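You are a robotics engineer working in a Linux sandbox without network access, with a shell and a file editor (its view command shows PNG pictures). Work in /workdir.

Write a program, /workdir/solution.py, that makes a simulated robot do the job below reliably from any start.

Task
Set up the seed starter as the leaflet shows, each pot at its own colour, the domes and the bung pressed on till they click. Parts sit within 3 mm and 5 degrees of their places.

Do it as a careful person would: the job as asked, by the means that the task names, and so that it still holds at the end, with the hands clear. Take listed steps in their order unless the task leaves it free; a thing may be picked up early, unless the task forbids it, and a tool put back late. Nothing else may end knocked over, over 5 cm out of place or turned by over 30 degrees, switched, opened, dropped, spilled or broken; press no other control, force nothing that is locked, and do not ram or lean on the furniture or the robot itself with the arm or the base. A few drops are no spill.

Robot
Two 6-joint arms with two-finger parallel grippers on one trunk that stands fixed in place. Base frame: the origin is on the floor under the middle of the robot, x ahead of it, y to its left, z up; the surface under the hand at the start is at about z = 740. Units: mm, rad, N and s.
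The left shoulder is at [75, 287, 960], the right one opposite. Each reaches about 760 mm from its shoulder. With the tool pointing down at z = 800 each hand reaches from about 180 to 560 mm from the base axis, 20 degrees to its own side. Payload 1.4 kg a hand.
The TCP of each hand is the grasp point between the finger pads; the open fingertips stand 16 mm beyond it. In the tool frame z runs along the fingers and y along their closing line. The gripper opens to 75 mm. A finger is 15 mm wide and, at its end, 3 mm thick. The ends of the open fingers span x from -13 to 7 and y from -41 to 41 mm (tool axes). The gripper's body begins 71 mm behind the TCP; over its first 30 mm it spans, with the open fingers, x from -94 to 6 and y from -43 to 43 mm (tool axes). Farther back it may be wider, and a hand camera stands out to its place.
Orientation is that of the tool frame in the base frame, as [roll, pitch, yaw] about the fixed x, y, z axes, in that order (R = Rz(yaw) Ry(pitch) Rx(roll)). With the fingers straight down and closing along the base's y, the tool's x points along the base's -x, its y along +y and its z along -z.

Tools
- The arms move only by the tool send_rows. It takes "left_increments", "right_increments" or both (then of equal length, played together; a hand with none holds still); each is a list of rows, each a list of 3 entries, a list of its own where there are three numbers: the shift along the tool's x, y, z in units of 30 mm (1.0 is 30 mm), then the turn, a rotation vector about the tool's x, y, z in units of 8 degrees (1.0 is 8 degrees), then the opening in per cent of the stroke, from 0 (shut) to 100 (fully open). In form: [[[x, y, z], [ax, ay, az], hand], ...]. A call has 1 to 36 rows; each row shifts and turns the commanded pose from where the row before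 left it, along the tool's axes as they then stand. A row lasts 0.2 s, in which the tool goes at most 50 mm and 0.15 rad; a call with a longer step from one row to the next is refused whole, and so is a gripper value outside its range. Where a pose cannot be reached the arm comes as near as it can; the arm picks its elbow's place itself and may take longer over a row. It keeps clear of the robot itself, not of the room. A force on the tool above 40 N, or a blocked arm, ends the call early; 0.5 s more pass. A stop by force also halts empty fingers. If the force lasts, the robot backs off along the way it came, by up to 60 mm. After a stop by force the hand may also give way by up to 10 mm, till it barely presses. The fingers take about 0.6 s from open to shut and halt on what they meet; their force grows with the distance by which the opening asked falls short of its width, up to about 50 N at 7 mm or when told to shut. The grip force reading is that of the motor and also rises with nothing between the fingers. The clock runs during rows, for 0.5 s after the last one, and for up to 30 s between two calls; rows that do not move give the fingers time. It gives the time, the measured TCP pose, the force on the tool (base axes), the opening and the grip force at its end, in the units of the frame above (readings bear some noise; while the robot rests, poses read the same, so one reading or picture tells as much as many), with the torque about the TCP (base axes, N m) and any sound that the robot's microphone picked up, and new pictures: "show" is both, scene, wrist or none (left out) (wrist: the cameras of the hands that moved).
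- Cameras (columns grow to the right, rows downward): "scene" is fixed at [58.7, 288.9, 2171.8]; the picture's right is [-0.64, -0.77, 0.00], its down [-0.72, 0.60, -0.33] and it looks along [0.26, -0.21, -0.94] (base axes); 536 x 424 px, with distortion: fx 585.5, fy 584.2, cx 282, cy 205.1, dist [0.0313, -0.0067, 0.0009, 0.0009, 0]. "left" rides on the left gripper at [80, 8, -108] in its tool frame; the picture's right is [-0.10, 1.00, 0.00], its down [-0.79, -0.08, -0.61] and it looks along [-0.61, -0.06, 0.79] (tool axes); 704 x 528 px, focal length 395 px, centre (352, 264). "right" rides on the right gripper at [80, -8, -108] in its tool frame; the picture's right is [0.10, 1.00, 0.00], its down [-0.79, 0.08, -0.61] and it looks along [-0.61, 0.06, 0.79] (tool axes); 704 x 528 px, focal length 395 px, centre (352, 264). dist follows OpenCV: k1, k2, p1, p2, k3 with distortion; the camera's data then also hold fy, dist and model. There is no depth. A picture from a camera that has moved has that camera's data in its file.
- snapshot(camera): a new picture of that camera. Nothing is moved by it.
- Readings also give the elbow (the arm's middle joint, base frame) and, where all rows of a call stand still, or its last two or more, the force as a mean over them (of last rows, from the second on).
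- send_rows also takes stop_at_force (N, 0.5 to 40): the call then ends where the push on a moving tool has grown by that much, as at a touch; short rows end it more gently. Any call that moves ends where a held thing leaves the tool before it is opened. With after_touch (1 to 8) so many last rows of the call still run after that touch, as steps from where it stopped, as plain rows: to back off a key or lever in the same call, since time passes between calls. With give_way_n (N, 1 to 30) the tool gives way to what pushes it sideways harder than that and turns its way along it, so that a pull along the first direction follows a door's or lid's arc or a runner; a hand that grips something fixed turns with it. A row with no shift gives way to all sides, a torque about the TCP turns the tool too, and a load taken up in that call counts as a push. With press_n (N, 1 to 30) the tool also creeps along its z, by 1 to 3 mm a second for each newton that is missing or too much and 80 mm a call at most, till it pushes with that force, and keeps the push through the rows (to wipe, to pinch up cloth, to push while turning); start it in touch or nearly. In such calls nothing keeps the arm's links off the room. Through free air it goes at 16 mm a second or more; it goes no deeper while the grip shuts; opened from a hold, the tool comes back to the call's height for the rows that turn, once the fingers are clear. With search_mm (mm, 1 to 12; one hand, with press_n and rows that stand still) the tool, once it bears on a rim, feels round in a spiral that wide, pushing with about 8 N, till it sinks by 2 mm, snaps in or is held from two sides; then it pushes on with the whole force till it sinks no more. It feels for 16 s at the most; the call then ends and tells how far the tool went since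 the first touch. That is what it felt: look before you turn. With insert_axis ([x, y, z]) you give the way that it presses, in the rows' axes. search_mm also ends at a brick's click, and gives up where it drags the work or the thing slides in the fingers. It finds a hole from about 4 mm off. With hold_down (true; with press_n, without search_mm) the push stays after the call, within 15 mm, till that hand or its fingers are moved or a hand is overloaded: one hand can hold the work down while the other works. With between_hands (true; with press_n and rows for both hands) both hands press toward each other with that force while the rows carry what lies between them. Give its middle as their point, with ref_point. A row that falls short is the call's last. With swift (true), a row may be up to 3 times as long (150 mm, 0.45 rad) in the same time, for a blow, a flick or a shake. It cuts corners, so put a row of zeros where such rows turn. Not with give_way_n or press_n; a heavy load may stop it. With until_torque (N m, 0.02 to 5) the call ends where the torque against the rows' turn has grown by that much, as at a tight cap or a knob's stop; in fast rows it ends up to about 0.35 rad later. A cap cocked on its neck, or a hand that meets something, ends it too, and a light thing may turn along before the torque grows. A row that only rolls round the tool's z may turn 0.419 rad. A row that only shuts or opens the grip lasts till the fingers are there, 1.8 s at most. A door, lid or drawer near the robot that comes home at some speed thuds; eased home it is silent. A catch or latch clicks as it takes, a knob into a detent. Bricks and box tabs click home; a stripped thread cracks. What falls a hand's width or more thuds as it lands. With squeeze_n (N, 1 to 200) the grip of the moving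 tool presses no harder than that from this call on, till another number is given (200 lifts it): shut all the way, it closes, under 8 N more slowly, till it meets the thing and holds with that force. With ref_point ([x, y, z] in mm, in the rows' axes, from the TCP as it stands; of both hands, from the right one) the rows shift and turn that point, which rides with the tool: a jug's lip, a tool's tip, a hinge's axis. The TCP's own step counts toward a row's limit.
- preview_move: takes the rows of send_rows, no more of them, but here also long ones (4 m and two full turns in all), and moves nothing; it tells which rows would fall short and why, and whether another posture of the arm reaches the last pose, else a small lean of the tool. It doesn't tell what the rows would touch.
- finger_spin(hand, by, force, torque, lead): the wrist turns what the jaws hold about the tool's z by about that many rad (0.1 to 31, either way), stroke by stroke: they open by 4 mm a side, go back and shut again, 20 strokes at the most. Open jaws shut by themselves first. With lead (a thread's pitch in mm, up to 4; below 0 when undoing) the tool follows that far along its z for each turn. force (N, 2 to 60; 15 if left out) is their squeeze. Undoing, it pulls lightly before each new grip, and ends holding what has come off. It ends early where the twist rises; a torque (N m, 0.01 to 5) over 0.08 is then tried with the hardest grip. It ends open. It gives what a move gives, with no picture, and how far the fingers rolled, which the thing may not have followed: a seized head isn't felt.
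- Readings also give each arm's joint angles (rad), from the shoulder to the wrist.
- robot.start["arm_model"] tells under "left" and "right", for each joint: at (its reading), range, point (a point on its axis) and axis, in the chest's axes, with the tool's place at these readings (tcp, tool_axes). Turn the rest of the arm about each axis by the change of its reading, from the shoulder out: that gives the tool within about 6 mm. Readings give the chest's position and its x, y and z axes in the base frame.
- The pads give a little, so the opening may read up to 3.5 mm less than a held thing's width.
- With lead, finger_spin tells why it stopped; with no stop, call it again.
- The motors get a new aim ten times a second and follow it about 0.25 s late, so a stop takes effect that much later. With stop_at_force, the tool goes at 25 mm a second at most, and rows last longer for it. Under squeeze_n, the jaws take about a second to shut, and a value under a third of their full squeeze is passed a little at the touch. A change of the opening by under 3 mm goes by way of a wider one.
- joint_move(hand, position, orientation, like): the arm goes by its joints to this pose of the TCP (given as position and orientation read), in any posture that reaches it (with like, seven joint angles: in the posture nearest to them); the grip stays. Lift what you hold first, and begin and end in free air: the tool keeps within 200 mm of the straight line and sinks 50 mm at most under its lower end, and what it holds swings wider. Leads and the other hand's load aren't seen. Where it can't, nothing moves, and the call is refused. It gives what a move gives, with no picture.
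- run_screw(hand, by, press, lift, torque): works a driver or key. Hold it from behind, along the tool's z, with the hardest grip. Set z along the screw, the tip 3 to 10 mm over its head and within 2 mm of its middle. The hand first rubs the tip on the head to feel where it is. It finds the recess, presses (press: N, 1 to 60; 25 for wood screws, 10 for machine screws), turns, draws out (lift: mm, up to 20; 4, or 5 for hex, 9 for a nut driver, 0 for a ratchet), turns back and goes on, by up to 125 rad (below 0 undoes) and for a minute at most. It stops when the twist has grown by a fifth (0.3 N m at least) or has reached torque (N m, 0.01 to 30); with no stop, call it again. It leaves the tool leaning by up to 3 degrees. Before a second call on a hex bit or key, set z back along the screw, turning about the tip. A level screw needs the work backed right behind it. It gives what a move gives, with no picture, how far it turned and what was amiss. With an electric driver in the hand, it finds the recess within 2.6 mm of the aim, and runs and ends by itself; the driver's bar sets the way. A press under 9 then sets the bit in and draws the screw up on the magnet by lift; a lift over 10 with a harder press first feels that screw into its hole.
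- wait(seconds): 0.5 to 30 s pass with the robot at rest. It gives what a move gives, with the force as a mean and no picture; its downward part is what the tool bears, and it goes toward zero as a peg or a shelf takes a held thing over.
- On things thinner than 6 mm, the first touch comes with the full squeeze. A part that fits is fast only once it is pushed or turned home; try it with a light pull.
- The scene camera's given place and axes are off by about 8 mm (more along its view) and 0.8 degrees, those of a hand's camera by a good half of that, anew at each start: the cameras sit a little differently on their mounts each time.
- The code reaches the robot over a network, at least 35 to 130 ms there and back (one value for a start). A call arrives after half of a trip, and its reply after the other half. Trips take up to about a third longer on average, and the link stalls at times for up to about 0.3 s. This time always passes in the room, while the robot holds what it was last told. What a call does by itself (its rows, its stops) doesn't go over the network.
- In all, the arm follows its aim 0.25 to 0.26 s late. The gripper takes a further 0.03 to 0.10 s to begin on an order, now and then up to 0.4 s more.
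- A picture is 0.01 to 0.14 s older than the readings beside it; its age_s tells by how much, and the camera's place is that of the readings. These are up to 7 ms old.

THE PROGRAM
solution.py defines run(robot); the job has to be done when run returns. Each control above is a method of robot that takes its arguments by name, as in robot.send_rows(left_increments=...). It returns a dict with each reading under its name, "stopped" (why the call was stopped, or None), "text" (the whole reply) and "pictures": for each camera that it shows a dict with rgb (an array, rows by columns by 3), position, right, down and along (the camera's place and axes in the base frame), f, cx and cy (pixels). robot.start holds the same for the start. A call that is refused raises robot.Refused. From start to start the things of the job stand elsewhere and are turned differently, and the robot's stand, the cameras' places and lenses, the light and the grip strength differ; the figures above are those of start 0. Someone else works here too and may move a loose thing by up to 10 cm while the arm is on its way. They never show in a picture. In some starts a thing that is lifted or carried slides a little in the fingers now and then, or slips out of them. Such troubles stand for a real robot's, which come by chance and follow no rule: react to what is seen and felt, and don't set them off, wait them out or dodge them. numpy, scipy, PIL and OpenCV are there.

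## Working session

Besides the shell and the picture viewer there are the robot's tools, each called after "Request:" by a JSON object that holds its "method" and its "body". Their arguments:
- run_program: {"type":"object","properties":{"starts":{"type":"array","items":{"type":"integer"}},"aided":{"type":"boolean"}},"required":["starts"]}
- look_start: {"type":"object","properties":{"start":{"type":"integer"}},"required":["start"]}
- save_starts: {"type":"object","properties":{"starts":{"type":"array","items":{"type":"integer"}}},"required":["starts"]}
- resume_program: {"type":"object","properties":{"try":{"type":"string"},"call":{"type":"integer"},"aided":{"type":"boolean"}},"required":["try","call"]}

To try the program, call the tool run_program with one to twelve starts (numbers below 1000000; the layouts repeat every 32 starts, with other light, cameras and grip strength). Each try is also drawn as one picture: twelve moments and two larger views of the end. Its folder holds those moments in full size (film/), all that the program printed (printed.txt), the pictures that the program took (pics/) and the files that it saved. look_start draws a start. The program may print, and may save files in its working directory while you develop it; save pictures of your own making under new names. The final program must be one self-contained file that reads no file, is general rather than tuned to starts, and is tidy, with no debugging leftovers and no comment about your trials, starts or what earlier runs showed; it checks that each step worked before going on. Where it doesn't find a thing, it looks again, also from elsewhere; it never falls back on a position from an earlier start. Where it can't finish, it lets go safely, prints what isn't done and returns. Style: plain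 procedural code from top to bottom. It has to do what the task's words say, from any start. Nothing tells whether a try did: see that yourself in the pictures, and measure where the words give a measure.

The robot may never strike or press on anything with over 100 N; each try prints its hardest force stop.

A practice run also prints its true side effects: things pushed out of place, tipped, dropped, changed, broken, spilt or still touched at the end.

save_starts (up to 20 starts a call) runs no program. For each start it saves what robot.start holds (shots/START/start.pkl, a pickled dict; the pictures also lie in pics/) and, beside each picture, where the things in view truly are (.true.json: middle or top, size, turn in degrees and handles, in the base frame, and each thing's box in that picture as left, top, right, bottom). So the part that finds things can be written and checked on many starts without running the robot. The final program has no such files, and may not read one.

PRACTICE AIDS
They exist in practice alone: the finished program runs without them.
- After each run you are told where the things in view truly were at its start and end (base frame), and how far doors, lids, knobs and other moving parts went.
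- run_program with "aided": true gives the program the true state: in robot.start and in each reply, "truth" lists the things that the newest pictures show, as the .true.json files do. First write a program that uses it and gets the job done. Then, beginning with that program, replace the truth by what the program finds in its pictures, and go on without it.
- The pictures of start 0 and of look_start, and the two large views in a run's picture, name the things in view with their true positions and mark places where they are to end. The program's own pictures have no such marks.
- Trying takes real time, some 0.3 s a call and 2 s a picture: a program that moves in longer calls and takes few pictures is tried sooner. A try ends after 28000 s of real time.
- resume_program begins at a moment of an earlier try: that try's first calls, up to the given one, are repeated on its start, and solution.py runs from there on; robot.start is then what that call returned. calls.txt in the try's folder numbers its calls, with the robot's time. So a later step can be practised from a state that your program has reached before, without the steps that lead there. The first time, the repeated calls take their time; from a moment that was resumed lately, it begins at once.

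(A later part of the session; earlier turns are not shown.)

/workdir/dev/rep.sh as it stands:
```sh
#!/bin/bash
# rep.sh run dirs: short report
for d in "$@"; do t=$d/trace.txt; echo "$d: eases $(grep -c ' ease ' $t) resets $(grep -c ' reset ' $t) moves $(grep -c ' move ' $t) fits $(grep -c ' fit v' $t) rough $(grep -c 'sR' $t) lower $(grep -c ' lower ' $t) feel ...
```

Request:
{"method": "run_program", "body": {"starts": [46,47,48,49,50,51,52,53,54,55,56,57], "aided": true}}

```text
start 46: the program ran to its end; ended at 799 s after 411 calls; force stops 0; side effects: none; picture: runs/036_start46/film.png
truly, at the start (base frame, mm): seed starter trough middle [536.0, 66.0, 768.0], turned -87.0 degrees; water level float middle [445.0, -205.0, 787.0], turned -84.0 degrees; seed starter deck middle [573.0, 376.0, 762.0], turned -91.0 degrees; purple starter pot middle [448.0, 288.0, 772.0], turned -91.0 degrees; compost block middle [526.0, -156.0, 782.0], turned -84.0 degrees; orange starter pot middle [450.0, 468.0, 772.0], turned -91.0 degrees; compost block middle [534.0, -241.0, 782.0], turned -34.0 degrees; blue starter pot middle [449.0, 378.0, 772.0], turned -91.0 degrees; compost block middle [543.0, -325.0, 782.0], turned 16.0 degrees; seedling dome middle [613.0, -147.0, 780.0], turned -84.0 degrees; seedling dome middle [622.0, -232.0, 780.0], turned -84.0 degrees; seedling dome middle [631.0, -316.0, 780.0], turned -84.0 degrees; filler bung middle [455.0, -294.0, 761.0], turned -84.0 degrees
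truly, at the end (base frame, mm): seed starter trough middle [536.0, 66.0, 768.0], turned -87.0 degrees; water level float middle [562.0, -38.0, 787.0], turned -59.0 degrees; seed starter deck middle [536.0, 65.0, 802.0], turned -87.0 degrees; purple starter pot middle [522.0, 160.0, 788.0], turned -134.0 degrees; compost block middle [521.0, 160.0, 802.0], turned -58.0 degrees; orange starter pot middle [526.0, 93.0, 788.0], turned -145.0 degrees; compost block middle [525.0, 93.0, 802.0], turned -6.0 degrees; blue starter pot middle [529.0, 28.0, 788.0], turned -132.0 degrees; compost block middle [529.0, 28.0, 802.0], turned 53.0 degrees; seedling dome middle [522.0, 160.0, 830.0], turned -54.0 degrees; seedling dome middle [526.0, 93.0, 830.0], turned -49.0 degrees; seedling dome middle [529.0, 28.0, 830.0], turned -45.0 degrees; filler bung middle [513.0, -41.0, 799.0], turned -28.0 degrees; orange t-shirt middle [271.0, 611.0, 751.0], its own corners (two of the hem, then the upper outer ends) [[390.0, 635.0, 753.0], [388.0, 570.0, 749.0], [302.0, 541.0, 749.0], [303.0, 684.0, 751.0]], the middle of its top edge [396.0, 614.0, 748.0], 27% lying open; seed pot board middle [521.0, 377.0, 744.0], turned -91.0 degrees; seed dome board middle [534.0, -241.0, 747.0], turned -84.0 degrees
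408 The seed starter is set up.
411 real time 877

start 47: the program ran to its end; ended at 738 s after 387 calls; force stops 0; side effects: none; picture: runs/036_start47/film.png
truly, at the start (base frame, mm): seed starter trough middle [539.0, 58.0, 768.0], turned -94.0 degrees; water level float middle [450.0, -203.0, 787.0], turned -88.0 degrees; seed starter deck middle [591.0, 371.0, 762.0], turned -87.0 degrees; purple starter pot middle [472.0, 275.0, 772.0], turned -87.0 degrees; compost block middle [533.0, -159.0, 782.0], turned -88.0 degrees; orange starter pot middle [463.0, 455.0, 772.0], turned -87.0 degrees; compost block middle [537.0, -244.0, 782.0], turned -38.0 degrees; blue starter pot middle [467.0, 365.0, 772.0], turned -87.0 degrees; compost block middle [540.0, -329.0, 782.0], turned 12.0 degrees; seedling dome middle [621.0, -156.0, 780.0], turned -88.0 degrees; seedling dome middle [625.0, -241.0, 780.0], turned -88.0 degrees; seedling dome middle [628.0, -326.0, 780.0], turned -88.0 degrees; filler bung middle [454.0, -293.0, 761.0], turned -88.0 degrees; seed pot board middle [539.0, 368.0, 744.0], turned -87.0 degrees
truly, at the end (base frame, mm): seed starter trough middle [539.0, 58.0, 768.0], turned -94.0 degrees; water level float middle [550.0, -49.0, 787.0], turned -75.0 degrees; seed starter deck middle [539.0, 57.0, 802.0], turned -94.0 degrees; purple starter pot middle [539.0, 153.0, 788.0], turned -126.0 degrees; compost block middle [539.0, 153.0, 802.0], turned -61.0 degrees; orange starter pot middle [534.0, 86.0, 788.0], turned -145.0 degrees; compost block middle [533.0, 86.0, 802.0], turned -15.0 degrees; blue starter pot middle [529.0, 20.0, 788.0], turned -134.0 degrees; compost block middle [530.0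, 20.0, 802.0], turned 52.0 degrees; seedling dome middle [539.0, 153.0, 830.0], turned -57.0 degrees; seedling dome middle [534.0, 86.0, 830.0], turned -55.0 degrees; seedling dome middle [529.0, 20.0, 830.0], turned -47.0 degrees; filler bung middle [504.0, -46.0, 799.0], turned -41.0 degrees; orange t-shirt middle [271.0, 611.0, 751.0], its own corners (two of the hem, then the upper outer ends) [[390.0, 635.0, 753.0], [388.0, 570.0, 749.0], [302.0, 541.0, 749.0], [303.0, 684.0, 751.0]], the middle of its top edge [396.0, 614.0, 748.0], 27% lying open; seed pot board middle [539.0, 368.0, 744.0], turned -87.0 degrees; seed dome board middle [537.0, -244.0, 747.0], turned -88.0 degrees
385 The seed starter is set up.
387 real time 813

start 48: the program ran to its end; ended at 799 s after 421 calls; force stops 0; side effects: none; picture: runs/036_start48/film.png
truly, at the start (base frame, mm): seed starter trough middle [541.0, 64.0, 768.0], turned -95.0 degrees; water level float middle [446.0, -193.0, 787.0], turned -86.0 degrees; seed starter deck middle [568.0, 378.0, 762.0], turned -91.0 degrees; purple starter pot middle [444.0, 289.0, 772.0], turned -91.0 degrees; compost block middle [528.0, -148.0, 782.0], turned -86.0 degrees; orange starter pot middle [445.0, 469.0, 772.0], turned -91.0 degrees; compost block middle [534.0, -233.0, 782.0], turned -36.0 degrees; blue starter pot middle [444.0, 379.0, 772.0], turned -91.0 degrees; compost block middle [539.0, -317.0, 782.0], turned 14.0 degrees; seedling dome middle [616.0, -142.0, 780.0], turned -86.0 degrees; seedling dome middle [621.0, -227.0, 780.0], turned -86.0 degrees; seedling dome middle [627.0, -312.0, 780.0], turned -86.0 degrees; filler bung middle [452.0, -283.0, 761.0], turned -86.0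 degrees; seed dome board middle [534.0, -233.0, 747.0], turned -86.0 degrees
truly, at the end (base frame, mm): seed starter trough middle [541.0, 64.0, 768.0], turned -95.0 degrees; water level float middle [551.0, -43.0, 787.0], turned -74.0 degrees; seed starter deck middle [542.0, 65.0, 802.0], turned -95.0 degrees; purple starter pot middle [544.0, 160.0, 788.0], turned -131.0 degrees; compost block middle [543.0, 160.0, 802.0], turned -13.0 degrees; orange starter pot middle [537.0, 95.0, 788.0], turned -145.0 degrees; compost block middle [537.0, 95.0, 802.0], turned -9.0 degrees; blue starter pot middle [530.0, 29.0, 788.0], turned -152.0 degrees; compost block middle [532.0, 29.0, 802.0], turned 15.0 degrees; seedling dome middle [544.0, 160.0, 830.0], turned -44.0 degrees; seedling dome middle [537.0, 95.0, 830.0], turned -53.0 degrees; seedling dome middle [530.0, 29.0, 830.0], turned -57.0 degrees; filler bung middle [505.0, -37.0, 799.0], turned -49.0 degrees; orange t-shirt middle [271.0, 611.0, 751.0], its own corners (two of the hem, then the upper outer ends) [[390.0, 635.0, 753.0], [388.0, 570.0, 749.0], [302.0, 541.0, 749.0], [303.0, 684.0, 751.0]], the middle of its top edge [396.0, 614.0, 748.0], 27% lying open; seed pot board middle [516.0, 378.0, 744.0], turned -91.0 degrees; seed dome board middle [534.0, -233.0, 747.0], turned -86.0 degrees
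419 The seed starter is set up.
421 real time 938

start 49: the program ran to its end; ended at 796 s after 423 calls; force stops 0; side effects: none; picture: runs/036_start49/film.png
truly, at the start (base frame, mm): seed starter trough middle [552.0, 56.0, 768.0], turned -92.0 degrees; water level float middle [450.0, -185.0, 787.0], turned -90.0 degrees; seed starter deck middle [585.0, 385.0, 762.0], turned -87.0 degrees; purple starter pot middle [465.0, 289.0, 772.0], turned -87.0 degrees; compost block middle [535.0, -145.0, 782.0], turned -90.0 degrees; orange starter pot middle [456.0, 469.0, 772.0], turned -87.0 degrees; compost block middle [535.0, -230.0, 782.0], turned -40.0 degrees; blue starter pot middle [461.0, 379.0, 772.0], turned -87.0 degrees; compost block middle [535.0, -315.0, 782.0], turned 10.0 degrees; seedling dome middle [623.0, -145.0, 780.0], turned -90.0 degrees; seedling dome middle [623.0, -230.0, 780.0], turned -90.0 degrees; seedling dome middle [623.0, -315.0, 780.0], turned -90.0 degrees; filler bung middle [450.0, -275.0, 761.0], turned -90.0 degrees; seed pot board middle [533.0, 382.0, 744.0], turned -87.0 degrees; seed dome board middle [535.0, -230.0, 747.0], turned -90.0 degrees
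truly, at the end (base frame, mm): seed starter trough middle [552.0, 56.0, 768.0], turned -92.0 degrees; water level float middle [568.0, -50.0, 787.0], turned -80.0 degrees; seed starter deck middle [552.0, 55.0, 802.0], turned -92.0 degrees; purple starter pot middle [547.0, 150.0, 788.0], turned -133.0 degrees; compost block middle [546.0, 150.0, 802.0], turned -76.0 degrees; orange starter pot middle [544.0, 85.0, 788.0], turned -134.0 degrees; compost block middle [544.0, 86.0, 802.0], turned -16.0 degrees; blue starter pot middle [543.0, 19.0, 788.0], turned -139.0 degrees; compost block middle [543.0, 19.0, 802.0], turned 42.0 degrees; seedling dome middle [547.0, 150.0, 830.0], turned -61.0 degrees; seedling dome middle [544.0, 85.0, 830.0], turned -51.0 degrees; seedling dome middle [543.0, 19.0, 830.0], turned -58.0 degrees; filler bung middle [521.0, -48.0, 799.0], turned -47.0 degrees; orange t-shirt middle [271.0, 611.0, 751.0], its own corners (two of the hem, then the upper outer ends) [[390.0, 635.0, 753.0], [388.0, 570.0, 749.0], [302.0, 541.0, 749.0], [303.0, 684.0, 751.0]], the middle of its top edge [396.0, 614.0, 748.0], 27% lying open; seed pot board middle [533.0, 382.0, 744.0], turned -87.0 degrees; seed dome board middle [535.0, -230.0, 747.0], turned -90.0 degrees
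23 TRUTH dome [623.0, -145.0, 780.0] tilt 0 yaw -90.0 off by 89
178 TRUTH block [481.0, -166.0, 782.0] tilt 0 yaw -87.0 off by 61
180 Trying again: the block is not where it was.
421 The seed starter is set up.
423 real time 870

start 50: the program ran to its end; ended at 809 s after 433 calls; force stops 0; side effects: none; picture: runs/036_start50/film.png
truly, at the start (base frame, mm): seed starter trough middle [549.0, 55.0, 768.0], turned -86.0 degrees; water level float middle [440.0, -194.0, 787.0], turned -87.0 degrees; seed starter deck middle [590.0, 362.0, 762.0], turned -89.0 degrees; purple starter pot middle [468.0, 268.0, 772.0], turned -89.0 degrees; compost block middle [523.0, -150.0, 782.0], turned -87.0 degrees; orange starter pot middle [464.0, 448.0, 772.0], turned -89.0 degrees; compost block middle [527.0, -235.0, 782.0], turned -37.0 degrees; blue starter pot middle [466.0, 358.0, 772.0], turned -89.0 degrees; compost block middle [531.0, -320.0, 782.0], turned 13.0 degrees; seedling dome middle [611.0, -146.0, 780.0], turned -87.0 degrees; seedling dome middle [615.0, -231.0, 780.0], turned -87.0 degrees; seedling dome middle [619.0, -316.0, 780.0], turned -87.0 degrees; filler bung middle [445.0, -284.0, 761.0], turned -87.0 degrees; seed pot board middle [538.0, 360.0, 744.0], turned -89.0 degrees; seed dome board middle [527.0, -235.0, 747.0], turned -87.0 degrees
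truly, at the end (base frame, mm): seed starter trough middle [549.0, 55.0, 768.0], turned -86.0 degrees; water level float middle [576.0, -49.0, 787.0], turned -68.0 degrees; seed starter deck middle [549.0, 55.0, 802.0], turned -86.0 degrees; purple starter pot middle [534.0, 149.0, 788.0], turned -124.0 degrees; compost block middle [533.0, 148.0, 802.0], turned -73.0 degrees; orange starter pot middle [539.0, 83.0, 788.0], turned -148.0 degrees; compost block middle [539.0, 82.0, 802.0], turned -16.0 degrees; blue starter pot middle [544.0, 17.0, 788.0], turned -125.0 degrees; compost block middle [544.0, 17.0, 802.0], turned 51.0 degrees; seedling dome middle [534.0, 149.0, 830.0], turned -57.0 degrees; seedling dome middle [539.0, 83.0, 830.0], turned -55.0 degrees; seedling dome middle [544.0, 17.0, 830.0], turned -49.0 degrees; filler bung middle [529.0, -52.0, 799.0], turned -43.0 degrees; orange t-shirt middle [271.0, 611.0, 751.0], its own corners (two of the hem, then the upper outer ends) [[390.0, 635.0, 753.0], [388.0, 570.0, 749.0], [302.0, 541.0, 749.0], [303.0, 684.0, 751.0]], the middle of its top edge [396.0, 614.0, 748.0], 27% lying open; seed pot board middle [538.0, 360.0, 744.0], turned -89.0 degrees; seed dome board middle [527.0, -235.0, 747.0], turned -87.0 degrees
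68 Trying again: the left arm was stopped on its way.
69 TRUTH deck [562.0, 358.0, 762.0] tilt 0 yaw -97.0 off by 999
431 The seed starter is set up.
433 real time 909

start 51: the program ran to its end; ended at 752 s after 389 calls; force stops 0; side effects: none; picture: runs/036_start51/film.png
truly, at the start (base frame, mm): seed starter trough middle [531.0, 62.0, 768.0], turned -83.0 degrees; water level float middle [450.0, -185.0, 787.0], turned -90.0 degrees; seed starter deck middle [572.0, 369.0, 762.0], turned -93.0 degrees; purple starter pot middle [443.0, 286.0, 772.0], turned -93.0 degrees; compost block middle [535.0, -145.0, 782.0], turned -90.0 degrees; orange starter pot middle [452.0, 465.0, 772.0], turned -93.0 degrees; compost block middle [535.0, -230.0, 782.0], turned -40.0 degrees; blue starter pot middle [448.0, 376.0, 772.0], turned -93.0 degrees; compost block middle [535.0, -315.0, 782.0], turned 10.0 degrees; seedling dome middle [623.0, -145.0, 780.0], turned -90.0 degrees; seedling dome middle [623.0, -230.0, 780.0], turned -90.0 degrees; seedling dome middle [623.0, -315.0, 780.0], turned -90.0 degrees; filler bung middle [450.0, -275.0, 761.0], turned -90.0 degrees; orange t-shirt middle [271.0, 611.0, 751.0], its own corners (two of the hem, then the upper outer ends) [[390.0, 635.0, 753.0], [388.0, 570.0, 749.0], [302.0, 541.0, 749.0], [303.0, 684.0, 751.0]], the middle of its top edge [396.0, 614.0, 748.0], 27% lying open; seed pot board middle [520.0, 372.0, 744.0], turned -93.0 degrees
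truly, at the end (base frame, mm): seed starter trough middle [531.0, 61.0, 768.0], turned -83.0 degrees; water level float middle [563.0, -40.0, 787.0], turned -70.0 degrees; seed starter deck middle [532.0, 61.0, 802.0], turned -83.0 degrees; purple starter pot middle [511.0, 154.0, 788.0], turned -125.0 degrees; compost block middle [513.0, 154.0, 802.0], turned -52.0 degrees; orange starter pot middle [520.0, 89.0, 788.0], turned -158.0 degrees; compost block middle [521.0, 89.0, 802.0], turned -17.0 degrees; blue starter pot middle [529.0, 24.0, 788.0], turned -137.0 degrees; compost block middle [528.0, 24.0, 802.0], turned 47.0 degrees; seedling dome middle [511.0, 154.0, 830.0], turned -60.0 degrees; seedling dome middle [520.0, 89.0, 830.0], turned -56.0 degrees; seedling dome middle [529.0, 24.0, 830.0], turned -54.0 degrees; filler bung middle [516.0, -47.0, 799.0], turned -35.0 degrees; orange t-shirt middle [271.0, 611.0, 751.0], its own corners (two of the hem, then the upper outer ends) [[390.0, 635.0, 753.0], [388.0, 570.0, 749.0], [302.0, 541.0, 749.0], [303.0, 684.0, 751.0]], the middle of its top edge [396.0, 614.0, 748.0], 27% lying open; seed pot board middle [520.0, 372.0, 744.0], turned -93.0 degrees; seed dome board middle [535.0, -230.0, 747.0], turned -90.0 degrees
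387 The seed starter is set up.
389 real time 817

start 52: the program ran to its end; ended at 792 s after 427 calls; force stops 0; side effects: none; picture: runs/036_start52/film.png
truly, at the start (base frame, mm): seed starter trough middle [548.0, 59.0, 768.0], turned -89.0 degrees; water level float middle [450.0, -185.0, 787.0], turned -90.0 degrees; seed starter deck middle [571.0, 358.0, 762.0], turned -91.0 degrees; purple starter pot middle [445.0, 271.0, 772.0], turned -91.0 degrees; compost block middle [535.0, -145.0, 782.0], turned -90.0 degrees; orange starter pot middle [449.0, 451.0, 772.0], turned -91.0 degrees; compost block middle [535.0, -230.0, 782.0], turned -40.0 degrees; blue starter pot middle [447.0, 361.0, 772.0], turned -91.0 degrees; compost block middle [535.0, -315.0, 782.0], turned 10.0 degrees; seedling dome middle [623.0, -145.0, 780.0], turned -90.0 degrees; seedling dome middle [623.0, -230.0, 780.0], turned -90.0 degrees; seedling dome middle [623.0, -315.0, 780.0], turned -90.0 degrees; filler bung middle [450.0, -275.0, 761.0], turned -90.0 degrees; seed dome board middle [535.0, -230.0, 747.0], turned -90.0 degrees
truly, at the end (base frame, mm): seed starter trough middle [548.0, 59.0, 768.0], turned -89.0 degrees; water level float middle [569.0, -47.0, 787.0], turned -73.0 degrees; seed starter deck middle [548.0, 58.0, 802.0], turned -89.0 degrees; purple starter pot middle [539.0, 153.0, 788.0], turned -132.0 degrees; compost block middle [539.0, 153.0, 802.0], turned -67.0 degrees; orange starter pot middle [541.0, 87.0, 788.0], turned -143.0 degrees; compost block middle [541.0, 87.0, 802.0], turned -11.0 degrees; blue starter pot middle [542.0, 21.0, 788.0], turned -131.0 degrees; compost block middle [542.0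, 20.0, 802.0], turned 47.0 degrees; seedling dome middle [539.0, 153.0, 830.0], turned -61.0 degrees; seedling dome middle [541.0, 87.0, 830.0], turned -66.0 degrees; seedling dome middle [542.0, 21.0, 830.0], turned -55.0 degrees; filler bung middle [522.0, -47.0, 799.0], turned -46.0 degrees; orange t-shirt middle [271.0, 611.0, 751.0], its own corners (two of the hem, then the upper outer ends) [[390.0, 635.0, 753.0], [388.0, 570.0, 749.0], [302.0, 541.0, 749.0], [303.0, 684.0, 751.0]], the middle of its top edge [396.0, 614.0, 748.0], 27% lying open; seed pot board middle [519.0, 359.0, 744.0], turned -91.0 degrees; seed dome board middle [535.0, -230.0, 747.0], turned -90.0 degrees
233 Trying again: the block is not down in its seat.
320 TRUTH dome [586.0, -183.0, 780.0] tilt 0 yaw -92.0 off by 59
321 Trying again: the dome is not where it was.
425 The seed starter is set up.
427 real time 877

start 53: the program ran to its end; ended at 818 s after 422 calls; force stops 0; side effects: none; picture: runs/036_start53/film.png
truly, at the start (base frame, mm): seed starter trough middle [552.0, 67.0, 768.0], turned -88.0 degrees; water level float middle [450.0, -185.0, 787.0], turned -90.0 degrees; seed starter deck middle [583.0, 365.0, 762.0], turned -90.0 degrees; purple starter pot middle [459.0, 274.0, 772.0], turned -90.0 degrees; compost block middle [535.0, -145.0, 782.0], turned -90.0 degrees; orange starter pot middle [459.0, 454.0, 772.0], turned -90.0 degrees; compost block middle [535.0, -230.0, 782.0], turned -40.0 degrees; blue starter pot middle [459.0, 364.0, 772.0], turned -90.0 degrees; compost block middle [535.0, -315.0, 782.0], turned 10.0 degrees; seedling dome middle [623.0, -145.0, 780.0], turned -90.0 degrees; seedling dome middle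 [623.0, -230.0, 780.0], turned -90.0 degrees; seedling dome middle [623.0, -315.0, 780.0], turned -90.0 degrees; filler bung middle [450.0, -275.0, 761.0], turned -90.0 degrees; seed pot board middle [531.0, 365.0, 744.0], turned -90.0 degrees; seed dome board middle [535.0, -230.0, 747.0], turned -90.0 degrees
truly, at the end (base frame, mm): seed starter trough middle [552.0, 66.0, 768.0], turned -88.0 degrees; water level float middle [574.0, -38.0, 787.0], turned -71.0 degrees; seed starter deck middle [551.0, 66.0, 802.0], turned -88.0 degrees; purple starter pot middle [541.0, 161.0, 788.0], turned -130.0 degrees; compost block middle [541.0, 162.0, 802.0], turned -57.0 degrees; orange starter pot middle [543.0, 95.0, 788.0], turned -144.0 degrees; compost block middle [544.0, 95.0, 802.0], turned -14.0 degrees; blue starter pot middle [544.0, 29.0, 788.0], turned -127.0 degrees; compost block middle [545.0, 30.0, 802.0], turned 53.0 degrees; seedling dome middle [541.0, 161.0, 830.0], turned -62.0 degrees; seedling dome middle [543.0, 95.0, 830.0], turned -59.0 degrees; seedling dome middle [544.0, 29.0, 830.0], turned -53.0 degrees; filler bung middle [526.0, -40.0, 799.0], turned -48.0 degrees; orange t-shirt middle [271.0, 611.0, 751.0], its own corners (two of the hem, then the upper outer ends) [[390.0, 635.0, 753.0], [388.0, 570.0, 749.0], [302.0, 541.0, 749.0], [303.0, 684.0, 751.0]], the middle of its top edge [396.0, 614.0, 748.0], 27% lying open; seed pot board middle [531.0, 365.0, 744.0], turned -90.0 degrees; seed dome board middle [535.0, -230.0, 747.0], turned -90.0 degrees
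142 Trying again: the orange is not down in its seat.
420 The seed starter is set up.
422 real time 956

start 54: the program ran to its end; ended at 737 s after 397 calls; force stops 0; side effects: none; picture: runs/036_start54/film.png
truly, at the start (base frame, mm): seed starter trough middle [528.0, 58.0, 768.0], turned -87.0 degrees; water level float middle [441.0, -191.0, 787.0], turned -87.0 degrees; seed starter deck middle [593.0, 372.0, 762.0], turned -93.0 degrees; purple starter pot middle [464.0, 289.0, 772.0], turned -93.0 degrees; compost block middle [524.0, -147.0, 782.0], turned -87.0 degrees; orange starter pot middle [474.0, 469.0, 772.0], turned -93.0 degrees; compost block middle [528.0, -232.0, 782.0], turned -37.0 degrees; blue starter pot middle [469.0, 379.0, 772.0], turned -93.0 degrees; compost block middle [532.0, -317.0, 782.0], turned 13.0 degrees; seedling dome middle [612.0, -143.0, 780.0], turned -87.0 degrees; seedling dome middle [616.0, -227.0, 780.0], turned -87.0 degrees; seedling dome middle [620.0, -312.0, 780.0], turned -87.0 degrees; filler bung middle [445.0, -281.0, 761.0], turned -87.0 degrees; seed dome board middle [528.0, -232.0, 747.0], turned -87.0 degrees; seed pot board middle [541.0, 375.0, 744.0], turned -93.0 degrees
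truly, at the end (base frame, mm): seed starter trough middle [528.0, 58.0, 768.0], turned -87.0 degrees; water level float middle [554.0, -46.0, 787.0], turned -75.0 degrees; seed starter deck middle [529.0, 58.0, 802.0], turned -87.0 degrees; purple starter pot middle [517.0, 152.0, 788.0], turned -128.0 degrees; compost block middle [518.0, 152.0, 802.0], turned -59.0 degrees; orange starter pot middle [520.0, 87.0, 788.0], turned -148.0 degrees; compost block middle [521.0, 86.0, 802.0], turned 3.0 degrees; blue starter pot middle [523.0, 20.0, 788.0], turned -131.0 degrees; compost block middle [524.0, 21.0, 802.0], turned 48.0 degrees; seedling dome middle [517.0, 152.0, 830.0], turned -57.0 degrees; seedling dome middle [520.0, 87.0, 830.0], turned -55.0 degrees; seedling dome middle [523.0, 20.0, 830.0], turned -46.0 degrees; filler bung middle [508.0, -48.0, 799.0], turned -44.0 degrees; orange t-shirt middle [271.0, 611.0, 751.0], its own corners (two of the hem, then the upper outer ends) [[390.0, 635.0, 753.0], [388.0, 570.0, 749.0], [302.0, 541.0, 749.0], [303.0, 684.0, 751.0]], the middle of its top edge [396.0, 614.0, 748.0], 27% lying open; seed pot board middle [541.0, 375.0, 744.0], turned -93.0 degrees; seed dome board middle [528.0, -232.0, 747.0], turned -87.0 degrees
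395 The seed starter is set up.
397 real time 827

start 55: the program ran to its end; ended at 740 s after 383 calls; force stops 0; side effects: none; picture: runs/036_start55/film.png
truly, at the start (base frame, mm): seed starter trough middle [531.0, 53.0, 768.0], turned -94.0 degrees; water level float middle [448.0, -189.0, 787.0], turned -94.0 degrees; seed starter deck middle [595.0, 384.0, 762.0], turned -86.0 degrees; purple starter pot middle [478.0, 286.0, 772.0], turned -86.0 degrees; compost block middle [535.0, -154.0, 782.0], turned -94.0 degrees; orange starter pot middle [466.0, 466.0, 772.0], turned -86.0 degrees; compost block middle [530.0, -239.0, 782.0], turned -44.0 degrees; blue starter pot middle [472.0, 376.0, 772.0], turned -86.0 degrees; compost block middle [525.0, -324.0, 782.0], turned 6.0 degrees; seedling dome middle [623.0, -160.0, 780.0], turned -94.0 degrees; seedling dome middle [618.0, -245.0, 780.0], turned -94.0 degrees; seedling dome middle [612.0, -330.0, 780.0], turned -94.0 degrees; filler bung middle [442.0, -279.0, 761.0], turned -94.0 degrees; seed pot board middle [544.0, 381.0, 744.0], turned -86.0 degrees; seed dome board middle [530.0, -239.0, 747.0], turned -94.0 degrees
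truly, at the end (base frame, mm): seed starter trough middle [531.0, 53.0, 768.0], turned -94.0 degrees; water level float middle [544.0, -53.0, 787.0], turned -73.0 degrees; seed starter deck middle [532.0, 54.0, 802.0], turned -94.0 degrees; purple starter pot middle [531.0, 148.0, 788.0], turned -143.0 degrees; compost block middle [531.0, 147.0, 802.0], turned -84.0 degrees; orange starter pot middle [526.0, 83.0, 788.0], turned -145.0 degrees; compost block middle [526.0, 82.0, 802.0], turned -10.0 degrees; blue starter pot middle [523.0, 17.0, 788.0], turned -134.0 degrees; compost block middle [521.0, 17.0, 802.0], turned 45.0 degrees; seedling dome middle [531.0, 148.0, 830.0], turned -65.0 degrees; seedling dome middle [526.0, 83.0, 830.0], turned -61.0 degrees; seedling dome middle [523.0, 17.0, 830.0], turned -58.0 degrees; filler bung middle [498.0, -49.0, 799.0], turned -49.0 degrees; orange t-shirt middle [271.0, 611.0, 751.0], its own corners (two of the hem, then the upper outer ends) [[390.0, 635.0, 753.0], [388.0, 570.0, 749.0], [302.0, 541.0, 749.0], [303.0, 684.0, 751.0]], the middle of its top edge [396.0, 614.0, 748.0], 27% lying open; seed pot board middle [544.0, 381.0, 744.0], turned -86.0 degrees; seed dome board middle [530.0, -239.0, 747.0], turned -94.0 degrees
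381 The seed starter is set up.
383 real time 825

start 56: the program ran to its end; ended at 740 s after 391 calls; force stops 0; side effects: none; picture: runs/036_start56/film.png
truly, at the start (base frame, mm): seed starter trough middle [533.0, 66.0, 768.0], turned -93.0 degrees; water level float middle [450.0, -185.0, 787.0], turned -90.0 degrees; seed starter deck middle [588.0, 374.0, 762.0], turned -90.0 degrees; purple starter pot middle [463.0, 285.0, 772.0], turned -90.0 degrees; compost block middle [535.0, -145.0, 782.0], turned -90.0 degrees; orange starter pot middle [464.0, 465.0, 772.0], turned -90.0 degrees; compost block middle [535.0, -230.0, 782.0], turned -40.0 degrees; blue starter pot middle [464.0, 375.0, 772.0], turned -90.0 degrees; compost block middle [535.0, -315.0, 782.0], turned 10.0 degrees; seedling dome middle [623.0, -145.0, 780.0], turned -90.0 degrees; seedling dome middle [623.0, -230.0, 780.0], turned -90.0 degrees; seedling dome middle [623.0, -315.0, 780.0], turned -90.0 degrees; filler bung middle [450.0, -275.0, 761.0], turned -90.0 degrees; seed pot board middle [536.0, 374.0, 744.0], turned -90.0 degrees; seed dome board middle [535.0, -230.0, 747.0], turned -90.0 degrees
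truly, at the end (base frame, mm): seed starter trough middle [533.0, 66.0, 768.0], turned -93.0 degrees; water level float middle [547.0, -39.0, 787.0], turned -79.0 degrees; seed starter deck middle [532.0, 66.0, 802.0], turned -93.0 degrees; purple starter pot middle [529.0, 162.0, 788.0], turned -144.0 degrees; compost block middle [529.0, 163.0, 802.0], turned -74.0 degrees; orange starter pot middle [526.0, 96.0, 788.0], turned -147.0 degrees; compost block middle [527.0, 96.0, 802.0], turned -11.0 degrees; blue starter pot middle [523.0, 29.0, 788.0], turned -136.0 degrees; compost block middle [523.0, 28.0, 802.0], turned 39.0 degrees; seedling dome middle [529.0, 162.0, 830.0], turned -61.0 degrees; seedling dome middle [526.0, 96.0, 830.0], turned -56.0 degrees; seedling dome middle [523.0, 29.0, 830.0], turned -59.0 degrees; filler bung middle [499.0, -37.0, 799.0], turned -42.0 degrees; orange t-shirt middle [271.0, 611.0, 751.0], its own corners (two of the hem, then the upper outer ends) [[390.0, 635.0, 753.0], [388.0, 570.0, 749.0], [302.0, 541.0, 749.0], [303.0, 684.0, 751.0]], the middle of its top edge [396.0, 614.0, 748.0], 27% lying open; seed pot board middle [536.0, 374.0, 744.0], turned -90.0 degrees; seed dome board middle [535.0, -230.0, 747.0], turned -90.0 degrees
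389 The seed starter is set up.
391 real time 852

start 57: the program ran to its end; ended at 752 s after 409 calls; force stops 0; side effects: none; picture: runs/036_start57/film.png
truly, at the start (base frame, mm): seed starter trough middle [534.0, 52.0, 768.0], turned -91.0 degrees; water level float middle [445.0, -193.0, 787.0], turned -92.0 degrees; seed starter deck middle [560.0, 350.0, 762.0], turned -92.0 degrees; purple starter pot middle [433.0, 265.0, 772.0], turned -92.0 degrees; compost block middle [531.0, -156.0, 782.0], turned -92.0 degrees; orange starter pot middle [440.0, 445.0, 772.0], turned -92.0 degrees; compost block middle [528.0, -241.0, 782.0], turned -42.0 degrees; blue starter pot middle [437.0, 355.0, 772.0], turned -92.0 degrees; compost block middle [525.0, -326.0, 782.0], turned 8.0 degrees; seedling dome middle [619.0, -159.0, 780.0], turned -92.0 degrees; seedling dome middle [616.0, -244.0, 780.0], turned -92.0 degrees; seedling dome middle [613.0, -329.0, 780.0], turned -92.0 degrees; filler bung middle [442.0, -283.0, 761.0], turned -92.0 degrees; seed pot board middle [509.0, 352.0, 744.0], turned -92.0 degrees; seed dome board middle [528.0, -241.0, 747.0], turned -92.0 degrees
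truly, at the end (base frame, mm): seed starter trough middle [534.0, 52.0, 768.0], turned -91.0 degrees; water level float middle [552.0, -54.0, 787.0], turned -73.0 degrees; seed starter deck middle [535.0, 51.0, 802.0], turned -91.0 degrees; purple starter pot middle [528.0, 147.0, 788.0], turned -129.0 degrees; compost block middle [529.0, 148.0, 802.0], turned -69.0 degrees; orange starter pot middle [527.0, 79.0, 788.0], turned -161.0 degrees; compost block middle [528.0, 79.0, 802.0], turned -17.0 degrees; blue starter pot middle [528.0, 14.0, 788.0], turned -132.0 degrees; compost block middle [527.0, 13.0, 802.0], turned 48.0 degrees; seedling dome middle [528.0, 147.0, 830.0], turned -59.0 degrees; seedling dome middle [527.0, 79.0, 830.0], turned -71.0 degrees; seedling dome middle [528.0, 14.0, 830.0], turned -56.0 degrees; filler bung middle [505.0, -54.0, 799.0], turned -39.0 degrees; orange t-shirt middle [271.0, 611.0, 751.0], its own corners (two of the hem, then the upper outer ends) [[390.0, 635.0, 753.0], [388.0, 570.0, 749.0], [302.0, 541.0, 749.0], [303.0, 684.0, 751.0]], the middle of its top edge [396.0, 614.0, 748.0], 27% lying open; seed pot board middle [509.0, 352.0, 744.0], turned -92.0 degrees; seed dome board middle [528.0, -241.0, 747.0], turned -92.0 degrees
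407 The seed starter is set up.
409 real time 827
```

```bash
cd /workdir && dev/rep.sh runs/036_start*; grep -h SLID runs/036_start*/trace.txt; echo; grep -n -B22 -A16 "Trying again: the block is not down" runs/036_start52/trace.txt | cut -c1-220; echo;  grep -n -B16 -A14 "Trying again" runs/036_start53/trace.txt | cut -c1-220
```

```text
runs/036_start46: eases 92 resets 20 moves 95 fits 122 rough 29 lower 16 feel 7 slid 1 found 13 maxseat 3.2 3.6 
runs/036_start47: eases 75 resets 14 moves 96 fits 122 rough 25 lower 16 feel 5 slid 0 found 13 maxseat 3.3 3.3 
runs/036_start48: eases 86 resets 27 moves 96 fits 124 rough 40 lower 17 feel 8 slid 0 found 15 maxseat 3.3 3.6 
runs/036_start49: eases 84 resets 34 moves 99 fits 125 rough 25 lower 16 feel 3 slid 0 found 14 maxseat 3.1 4.8 
runs/036_start50: eases 94 resets 21 moves 100 fits 127 rough 42 lower 16 feel 7 slid 0 found 16 maxseat 3.0 3.2 
runs/036_start51: eases 77 resets 12 moves 96 fits 122 rough 29 lower 16 feel 4 slid 0 found 13 maxseat 3.5 3.7 
runs/036_start52: eases 96 resets 20 moves 99 fits 133 rough 44 lower 17 feel 4 slid 3 found 14 maxseat 4.4 5.6 
runs/036_start53: eases 91 resets 17 moves 98 fits 125 rough 32 lower 17 feel 10 slid 0 found 13 maxseat 4.3 6.5 
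runs/036_start54: eases 79 resets 18 moves 95 fits 122 rough 26 lower 16 feel 4 slid 0 found 13 maxseat 3.8 5.4 
runs/036_start55: eases 71 resets 13 moves 94 fits 124 rough 28 lower 16 feel 4 slid 2 found 13 maxseat 3.7 3.8 
runs/036_start56: eases 67 resets 24 moves 96 fits 122 rough 24 lower 16 feel 6 slid 0 found 13 maxseat 3.3 4.3 
runs/036_start57: eases 88 resets 24 moves 95 fits 122 rough 21 lower 16 feel 5 slid 0 found 13 maxseat 3.5 4.0 
  held float change [ 2.6  0.  -1.1] [-0.2  2.4  0. ] open 6.6 SLID
  held block 3 change [-0.8  0.2  1.8] [5.5 3.7 0.2] open 39.3 SLID
  held block 3 change [ 0.7 -0.5 -1.7] [-5.  -4.1  0.2] open 39.3 SLID
  held block 3 change [-0.9 -0.1  1.7] [4.8 3.2 0.1] open 39.3 SLID
  held dome 1 change [-1.4 -1.4 -0.4] [ 0.5 -5.1  0. ] open 14.5 SLID
  held dome 1 change [4.4 0.6 1.9] [-0.8  5.  -0.1] open 14.5 SLID

349- 220 move right [ 527. -231.  835.] err [-0.1  0.3 -1.4] [-0.  -0.2  0.1] elb 1.94
350-  fit v221_right 0.7s trough:0.94/87/0.5 deck:0.69/30/0.4 float:0.92/36/0.6 block 3:0.95/76/0.2
351-  held block 3 change [-0.   0.1  0.1] [-0.3 -0.1 -0. ] open 39.3 
352-== checkpoint held221 call 221 time 408.6 real 422
353- 223 reset right [  3.7  25.7 -37.2  20.3  -8.7 -10.8]
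354- 223 move right [534.  82. 907.] err [-1.  -2.2 -2.8] [-0.1  0.1 -0.2] elb 0.82
355-  fit v224_right 1.0sR trough:0.90/64/3.4 deck:0.47/63/3.0 purple:0.82/64/3.5 orange:0.78/109/3.3 blue:0.72/19/3.2 block 1:0.66/33/3.4 block 3:0.92/77/0.1
356-  fit v225_left 1.0s trough:0.87/103/0.8 deck:0.43/104/0.8 purple:0.92/57/1.0 orange:0.92/69/0.8 blue:0.96/43/0.8 block 1:0.88/30/1.2 float:0.97/17/0.8 block 3:0.93/43/1.0
357-  held block 3 change [-0.2  0.   0. ] [ 0.  -0.1  0. ] open 39.3 
358- 227 reset right [ -1.   19.5 -16.3  -0.9  -2.    9. ]
359- 227 ease block 3 [-4.1 -6.1 26.5] -> [ 0.9  0.  -0.9] [-0.5  1.2 -1.3] .++-.+ F [-6.0, -3.5, -1.4]
360-  fit v228_right 0.7s trough:0.93/77/1.1 deck:0.67/74/1.1 purple:0.90/62/1.1 orange:0.83/90/1.1 blue:0.97/60/1.1 block 1:0.40/32/1.1 block 3:0.88/77/0.1
361-  held block 3 change [-0.1  0.   0. ] [-0.1 -0.1 -0. ] open 39.3 
362- 229 lower 10.9 moved [ -1.8  -0.9 -11.5] dq [ 0.7 21.4 -1.7 -1.9  0.1  0.2] F [-3.3, -2.1, 0.1]
363- 230 ease block 3 [ 1.1  0.9 22. ] -> [ 1.9  1.2 -0.4] [-1.2  2.  -1.4] .+--.. F [2.9, 2.5, 1.0]
364- 231 ease block 3 [ 1.9  1.2 12.6] -> [ 0.3  0.9 -0.3] [-1.5  2.5 -1.3] .++--. F [-5.7, -4.9, 0.6]
365-  fit v232_right 1.8sR trough:0.96/100/0.9 deck:0.40/60/0.8 purple:0.80/38/0.8 orange:0.86/66/0.9 blue:0.92/119/1.1 block 1:0.50/14/0.6 block 3:0.45/26/0.5
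366-  fit v232_rightx 0.4sR block 3:0.57/29/5.4
367-  fit v233_left 1.7sR trough:0.86/89/0.3 deck:0.37/89/0.2 purple:0.88/57/0.1 orange:0.77/35/0.2 blue:0.95/13/0.2 block 1:0.88/30/0.2 block 3:0.84/8/0.2
368-  held block 3 change [-0.8  0.2  1.8] [5.5 3.7 0.2] open 39.3 SLID
369-  seat miss 5.6 block 3 [-4.7 -1.2  1.1] rot [ 1.3  9.  69.4] 0.84/8
370-  vs truth: block 3 [-3.6  0.2  1.6] tilt 8.8/3; orange [-3.1  0.1  0. ] tilt 0.5/0
371:Trying again: the block is not down in its seat.
372-== checkpoint held233 call 233 time 431.5 real 451
373- 234 move right [534.  84. 904.] err [-2.   0.3 -1.6] [ 0.1  0.5 -0. ] elb 0.98
374-  fit v235_right 1.4sR trough:0.95/62/1.8 deck:0.36/57/2.1 purple:0.82/69/1.9 orange:0.65/95/1.9 block 1:0.74/33/1.9 block 3:0.92/76/5.4
375-  fit v236_left 2.2s trough:0.86/106/0.3 deck:0.48/105/0.2 purple:0.94/57/0.2 orange:0.69/69/0.3 blue:0.92/52/0.2 block 1:0.85/30/0.2 float:1.00/17/0.3 block 3:0.87/42/0.5
376-  held block 3 change [ 0.7 -0.5 -1.7] [-5.  -4.1  0.2] open 39.3 SLID
377- 237 move right [535.  83. 889.] err [ 1.1 -0.3 -1.1] [ 0.2 -0.1 -0.2] elb 0.84
378- 238 ease block 3 [-0.2 -1.3 11.9] -> [1.5 0.5 1.5] [-0.2  0.9 -0.7] .+--.+ F [1.1, 0.9, 0.1]
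379-  fit v239_right 2.6sR trough:0.96/76/1.5 deck:0.68/73/1.5 purple:0.84/63/1.5 orange:0.39/90/1.5 blue:0.98/60/1.5 block 1:0.79/32/1.4 block 3:0.91/78/0.2
380-  held block 3 change [0.1 0.1 0. ] [-0.4  0.1 -0. ] open 39.3 
381- 240 lower 12.4 moved [ -2.4  -1.8 -13.2] dq [ 0.5 26.4 -7.6  5.5  0.  -1.7] F [-3.8, -2.8, -0.5]
382- 242 reset right [ -3.2  25.8 -24.4  -0.4  -2.5   8.4]
383- 242 ease block 3 [ 0.3 -0.9 22. ] -> [-1.   0.6  0.7] [-1.2  1.8 -1. ] +++-++ F [1.0, 0.8, -0.4]
384- 243 ease block 3 [-0.9  0.6 13.6] -> [ 0.3  0.3 -0.1] [-1.7  1.8 -0.5] .++-.- F [-2.6, -0.4, 0.9]
385-  fit v244_right 2.3sR trough:0.99/101/1.5 deck:0.41/59/1.5 purple:0.86/38/1.5 orange:0.90/65/1.5 blue:0.92/120/1.5 block 1:1.00/14/1.3 block 3:0.50/26/0.5
386-  fit v244_rightx 0.4sR block 3:0.59/33/5.7
387-  fit v245_left 1.9sR trough:0.89/89/0.3 deck:0.39/89/0.3 purple:0.89/57/0.3 orange:0.81/39/0.3 blue:0.92/10/0.3 block 1:0.81/29/0.3 block 3:0.83/8/1.5

222- 133 reset left [  3.3  19.  -20.   22.   -5.7  -9.1]
223- 133 move left [546.  89. 895.] err [ 1.8 -0.9  2.6] [-0.4 -0.7 -0. ] elb 0.86
224-  fit v134_left 1.0s trough:0.80/154/2.3 deck:0.83/252/1.9 purple:0.96/82/2.8 float:0.98/28/2.3 orange:0.85/139/0.5
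225-  held orange change [-0.4 -0.   0.3] [-0.  0.  0.] open 48.1 
226- 135 move left [546.  89. 869.] err [-0.2 -0.7  1. ] [-0.5  0.2  0.2] elb 0.94
227- 136 ease orange [-2.8 -0.1 14. ] -> [-0.3  0.4  0.6] [ 0.6  1.3 -0.9] .+.-+- F [-4.5, 1.3, -0.4]
228-  fit v137_left 0.4s trough:0.73/169/0.5 deck:0.81/222/0.6 purple:0.95/114/0.7 float:0.96/22/0.5 orange:0.86/139/0.2
229-  held orange change [-0.2  0.   0.1] [-0.   0.1 -0. ] open 48.1 
230- 138 lower 12.2 moved [-2.8  1.2 -8.9] dq [-0.2 17.1  2.2 -0.7 -0.1  0.4] F [0.4, -0.1, 1.1]
231- 139 feel 5 [-1.1  0.6 28.3] -> [-4.1  2.7 15. ] F [2.1, -0.7, 1.4]
232- 140 ease orange [-4.1  2.7 16.5] -> [-1.   0.1  3.1] [ 1.1  2.7 -0.1] .+--.+ F [-4.6, 2.6, 1.8]
233- 141 ease orange [-1.   0.1  3.1] -> [0.1 0.7 6.4] [ 1.1  2.6 -0.4] .--+.- F [-3.4, 2.3, -0.9]
234-  fit v142_left 0.5s trough:0.74/188/0.8 deck:0.78/188/0.9 purple:0.92/127/0.9 orange:0.87/106/0.3
235-  held orange change [-0.2 -0.   0.2] [-0. -0. -0.] open 48.1 
236-  seat miss 6.5 orange [-0.9  0.5  5. ] rot [  0.6   2.7 -34.1] 0.87/106
237-  vs truth: orange [ 5.2 -7.6  0.9] tilt 2.8/3; deck [ 5.8 -8.3  0.1] tilt 0.1/0 yaw -0.5
238:Trying again: the orange is not down in its seat.
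239-== checkpoint held142 call 142 time 275.1 real 306
240- 143 move left [546.  89. 894.] err [-0.9 -1.  -4.2] [ 0.2  0.6 -0.3] elb 0.84
241-  fit v144_left 0.5s trough:0.80/157/1.0 deck:0.83/243/0.9 purple:0.97/95/0.9 float:0.98/28/1.0 orange:0.88/139/0.4
242-  held orange change [ 0.3 -0.  -0.3] [ 0.1 -0.  -0. ] open 48.1 
243- 145 move left [546.  89. 869.] err [ 0.3  1.  -2. ] [-0.   0.5  0.1] elb 0.94
244- 146 ease orange [-2.6  2.  11. ] -> [ 1.9 -0.3  2.5] [0.1 1.2 0.6] .+--.+ F [-4.0, 0.7, 0.5]
245-  fit v147_left 0.5s trough:0.77/168/1.5 deck:0.82/234/1.7 purple:0.97/113/1.6 float:0.96/32/1.7 orange:0.89/139/0.2
246-  held orange change [-0.1  0.   0.1] [-0.1  0.1  0. ] open 48.1 
247- 148 lower 15.5 moved [ -4.3   2.  -14.3] dq [ 0.2 30.  -1.8  2.4  0.  -1.4] F [-3.5, 2.1, -1.3]
248- 149 ease orange [-0.8 -0.9 22. ] -> [-0.8 -0.3  0.9] [ 1.2  2.8 -0.7] ++.-.- F [-3.4, 2.3, 1.5]
249- 150 ease orange [-0.8 -0.3  6.6] -> [ 0.8 -1.   3.3] [ 1.2  2.8 -1. ] .+--.- F [-1.2, -0.1, 1.7]
250- 151 ease orange [ 0.8 -1.   3.3] -> [ 0.9 -0.5  3.4] [ 1.3  2.8 -1.5] ..-+.- F [-2.5, 0.6, 1.7]
251-  fit v152_left 1.4sR trough:0.61/186/1.5 deck:0.68/170/1.5 purple:0.94/127/1.8 orange:0.88/106/0.2
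252-  held orange change [-0.1 -0.   0.2] [-0.1 -0.1 -0. ] open 48.1 
```

```bash
cd /workdir && grep -n -B8 -A3 "Trying again" runs/036_start50/trace.txt | cut -c1-220; echo; grep -n "dome" runs/036_start49/trace.txt | head -24 | cut -c1-330
```

```text
135-  fit v062_left 0.2s 
136- 64 set_grip 0 F [0.4, 0.5, -0.3] open 15.5 gf 57.9 elb 1.32 dz -0.1
137- 65 move left [581. 357. 798.] err [ 0.8 -0.  -2.3] [-0.   0.   0.1] elb 1.28
138-  fit v066_left 0.1s deck:0.87/439/1.3
139-  held deck change [0.4 0.8 0.9] [ 0. -0.  0.] open 15.5 
140-== checkpoint held66 call 66 time 132.7 real 147
141-   call 67 send_rows stopped in row 10 (left hand): the held thing left the tool; the commanded pose is now the measured one ['stopped in row 10 (left hand): the held thing left the tool; the commanded pose is now th
142- 68 reset left [ 488.   222.4 -387.7  233.1  187.7  489.2]
143:Trying again: the left arm was stopped on its way.
144-TRUTH deck [562.0, 358.0, 762.0] tilt 0 yaw -97.0 off by 999
145- 70 set_grip 15.0 F [3.1, -0.3, -0.4] open 15.2 gf 0.2 elb 1.24 dz -0.4
146- 71 move left [459. 292. 973.] err [-1.6 -0.3 -1.5] [-0.1  0.2  0.2] elb 1.42

22:  find_in dome 1 0.1s [520.  50. 748.] True 0.0 0 0.0 -> [520.  50. 748.] True 0.00 share 0.00 
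23:  find_in dome 2 0.1s [520.  50. 748.] True 0.0 0 0.0 -> [520.  50. 748.] True 0.00 share 0.00 
24:  find_in dome 3 0.1s [520.  50. 748.] True 0.0 0 0.0 -> [520.  50. 748.] True 0.00 share 0.00 
31:  find_in dome 1 0.1s [520.  50. 748.] True 0.0 0 0.0 -> [520.  50. 748.] True 0.00 share 0.00 
32:  find_in dome 2 0.1s [520.  50. 748.] True 0.0 0 0.0 -> [520.  50. 748.] True 0.00 share 0.00 
33:  find_in dome 3 0.1s [520.  50. 748.] True 0.0 0 0.0 -> [520.  50. 748.] True 0.00 share 0.00 
43:  find_in dome 1 0.4s [520.  50. 748.] True 0.0 0 0.0 -> [520.  50. 748.] True 0.00 share 0.00 
44:  find_in dome 2 0.2s [520.  50. 748.] True 0.0 0 0.0 -> [520.  50. 748.] True 0.00 share 0.00 
45:  find_in dome 3 0.2s [520.  50. 748.] True 0.0 0 0.0 -> [520.  50. 748.] True 0.00 share 0.00 
51:  find_in dome 1 0.1s [520.  50. 748.] True 0.0 0 0.0 -> [520.  50. 748.] True 0.00 share 0.00 
52:  find_in dome 2 0.2s [520.  50. 748.] True 0.0 0 0.0 -> [520.  50. 748.] True 0.00 share 0.00 
53:  find_in dome 3 0.1s [520.  50. 748.] True 0.0 0 0.0 -> [520.  50. 748.] True 0.00 share 0.00 
62:  find_in dome 1 0.4s [520.  50. 748.] True 0.0 0 0.0 -> [520.  50. 748.] True 0.00 share 0.00 
63:  find_in dome 2 0.2s [520.  50. 748.] True 0.0 0 0.0 -> [520.  50. 748.] True 0.00 share 0.00 
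64:  find_in dome 3 0.2s [520.  50. 748.] True 0.0 0 0.0 -> [520.  50. 748.] True 0.00 share 0.00 
66:  find_in dome 1 0.1s [520.  50. 748.] True 0.0 0 0.0 -> [520.  50. 748.] True 0.00 share 0.00 
67:  find_in dome 2 0.1s [520.  50. 748.] True 0.0 0 0.0 -> [520.  50. 748.] True 0.00 share 0.00 
68:  find_in dome 3 0.1s [520.  50. 748.] True 0.0 0 0.0 -> [520.  50. 748.] True 0.00 share 0.00 
73:  find_in dome 1 0.3s [520.  50. 748.] True 0.0 0 0.0 -> [ 626.9 -233.9  748. ] False 0.89 share 0.85 FOUND
74:  find_in dome 2 0.1s [520.  50. 748.] True 0.0 0 0.0 -> [ 626.5 -319.   748. ] False 0.82 share 0.82 FOUND
75:  find_in dome 3 0.1s [520.  50. 748.] True 0.0 0 0.0 -> [520.  50. 748.] True 0.00 share 0.00 
76:  find_in dome 3 0.1s [520.  50. 748.] True 0.0 0 0.0 -> [520.  50. 748.] True 0.00 share 0.00 
77:TRUTH dome [623.0, -145.0, 780.0] tilt 0 yaw -90.0 off by 89
81:  find_in dome 3 0.2s [520.  50. 748.] True 0.0 0 0.0 -> [ 626.6 -148.1  748. ] False 0.95 share 0.87 FOUND
```

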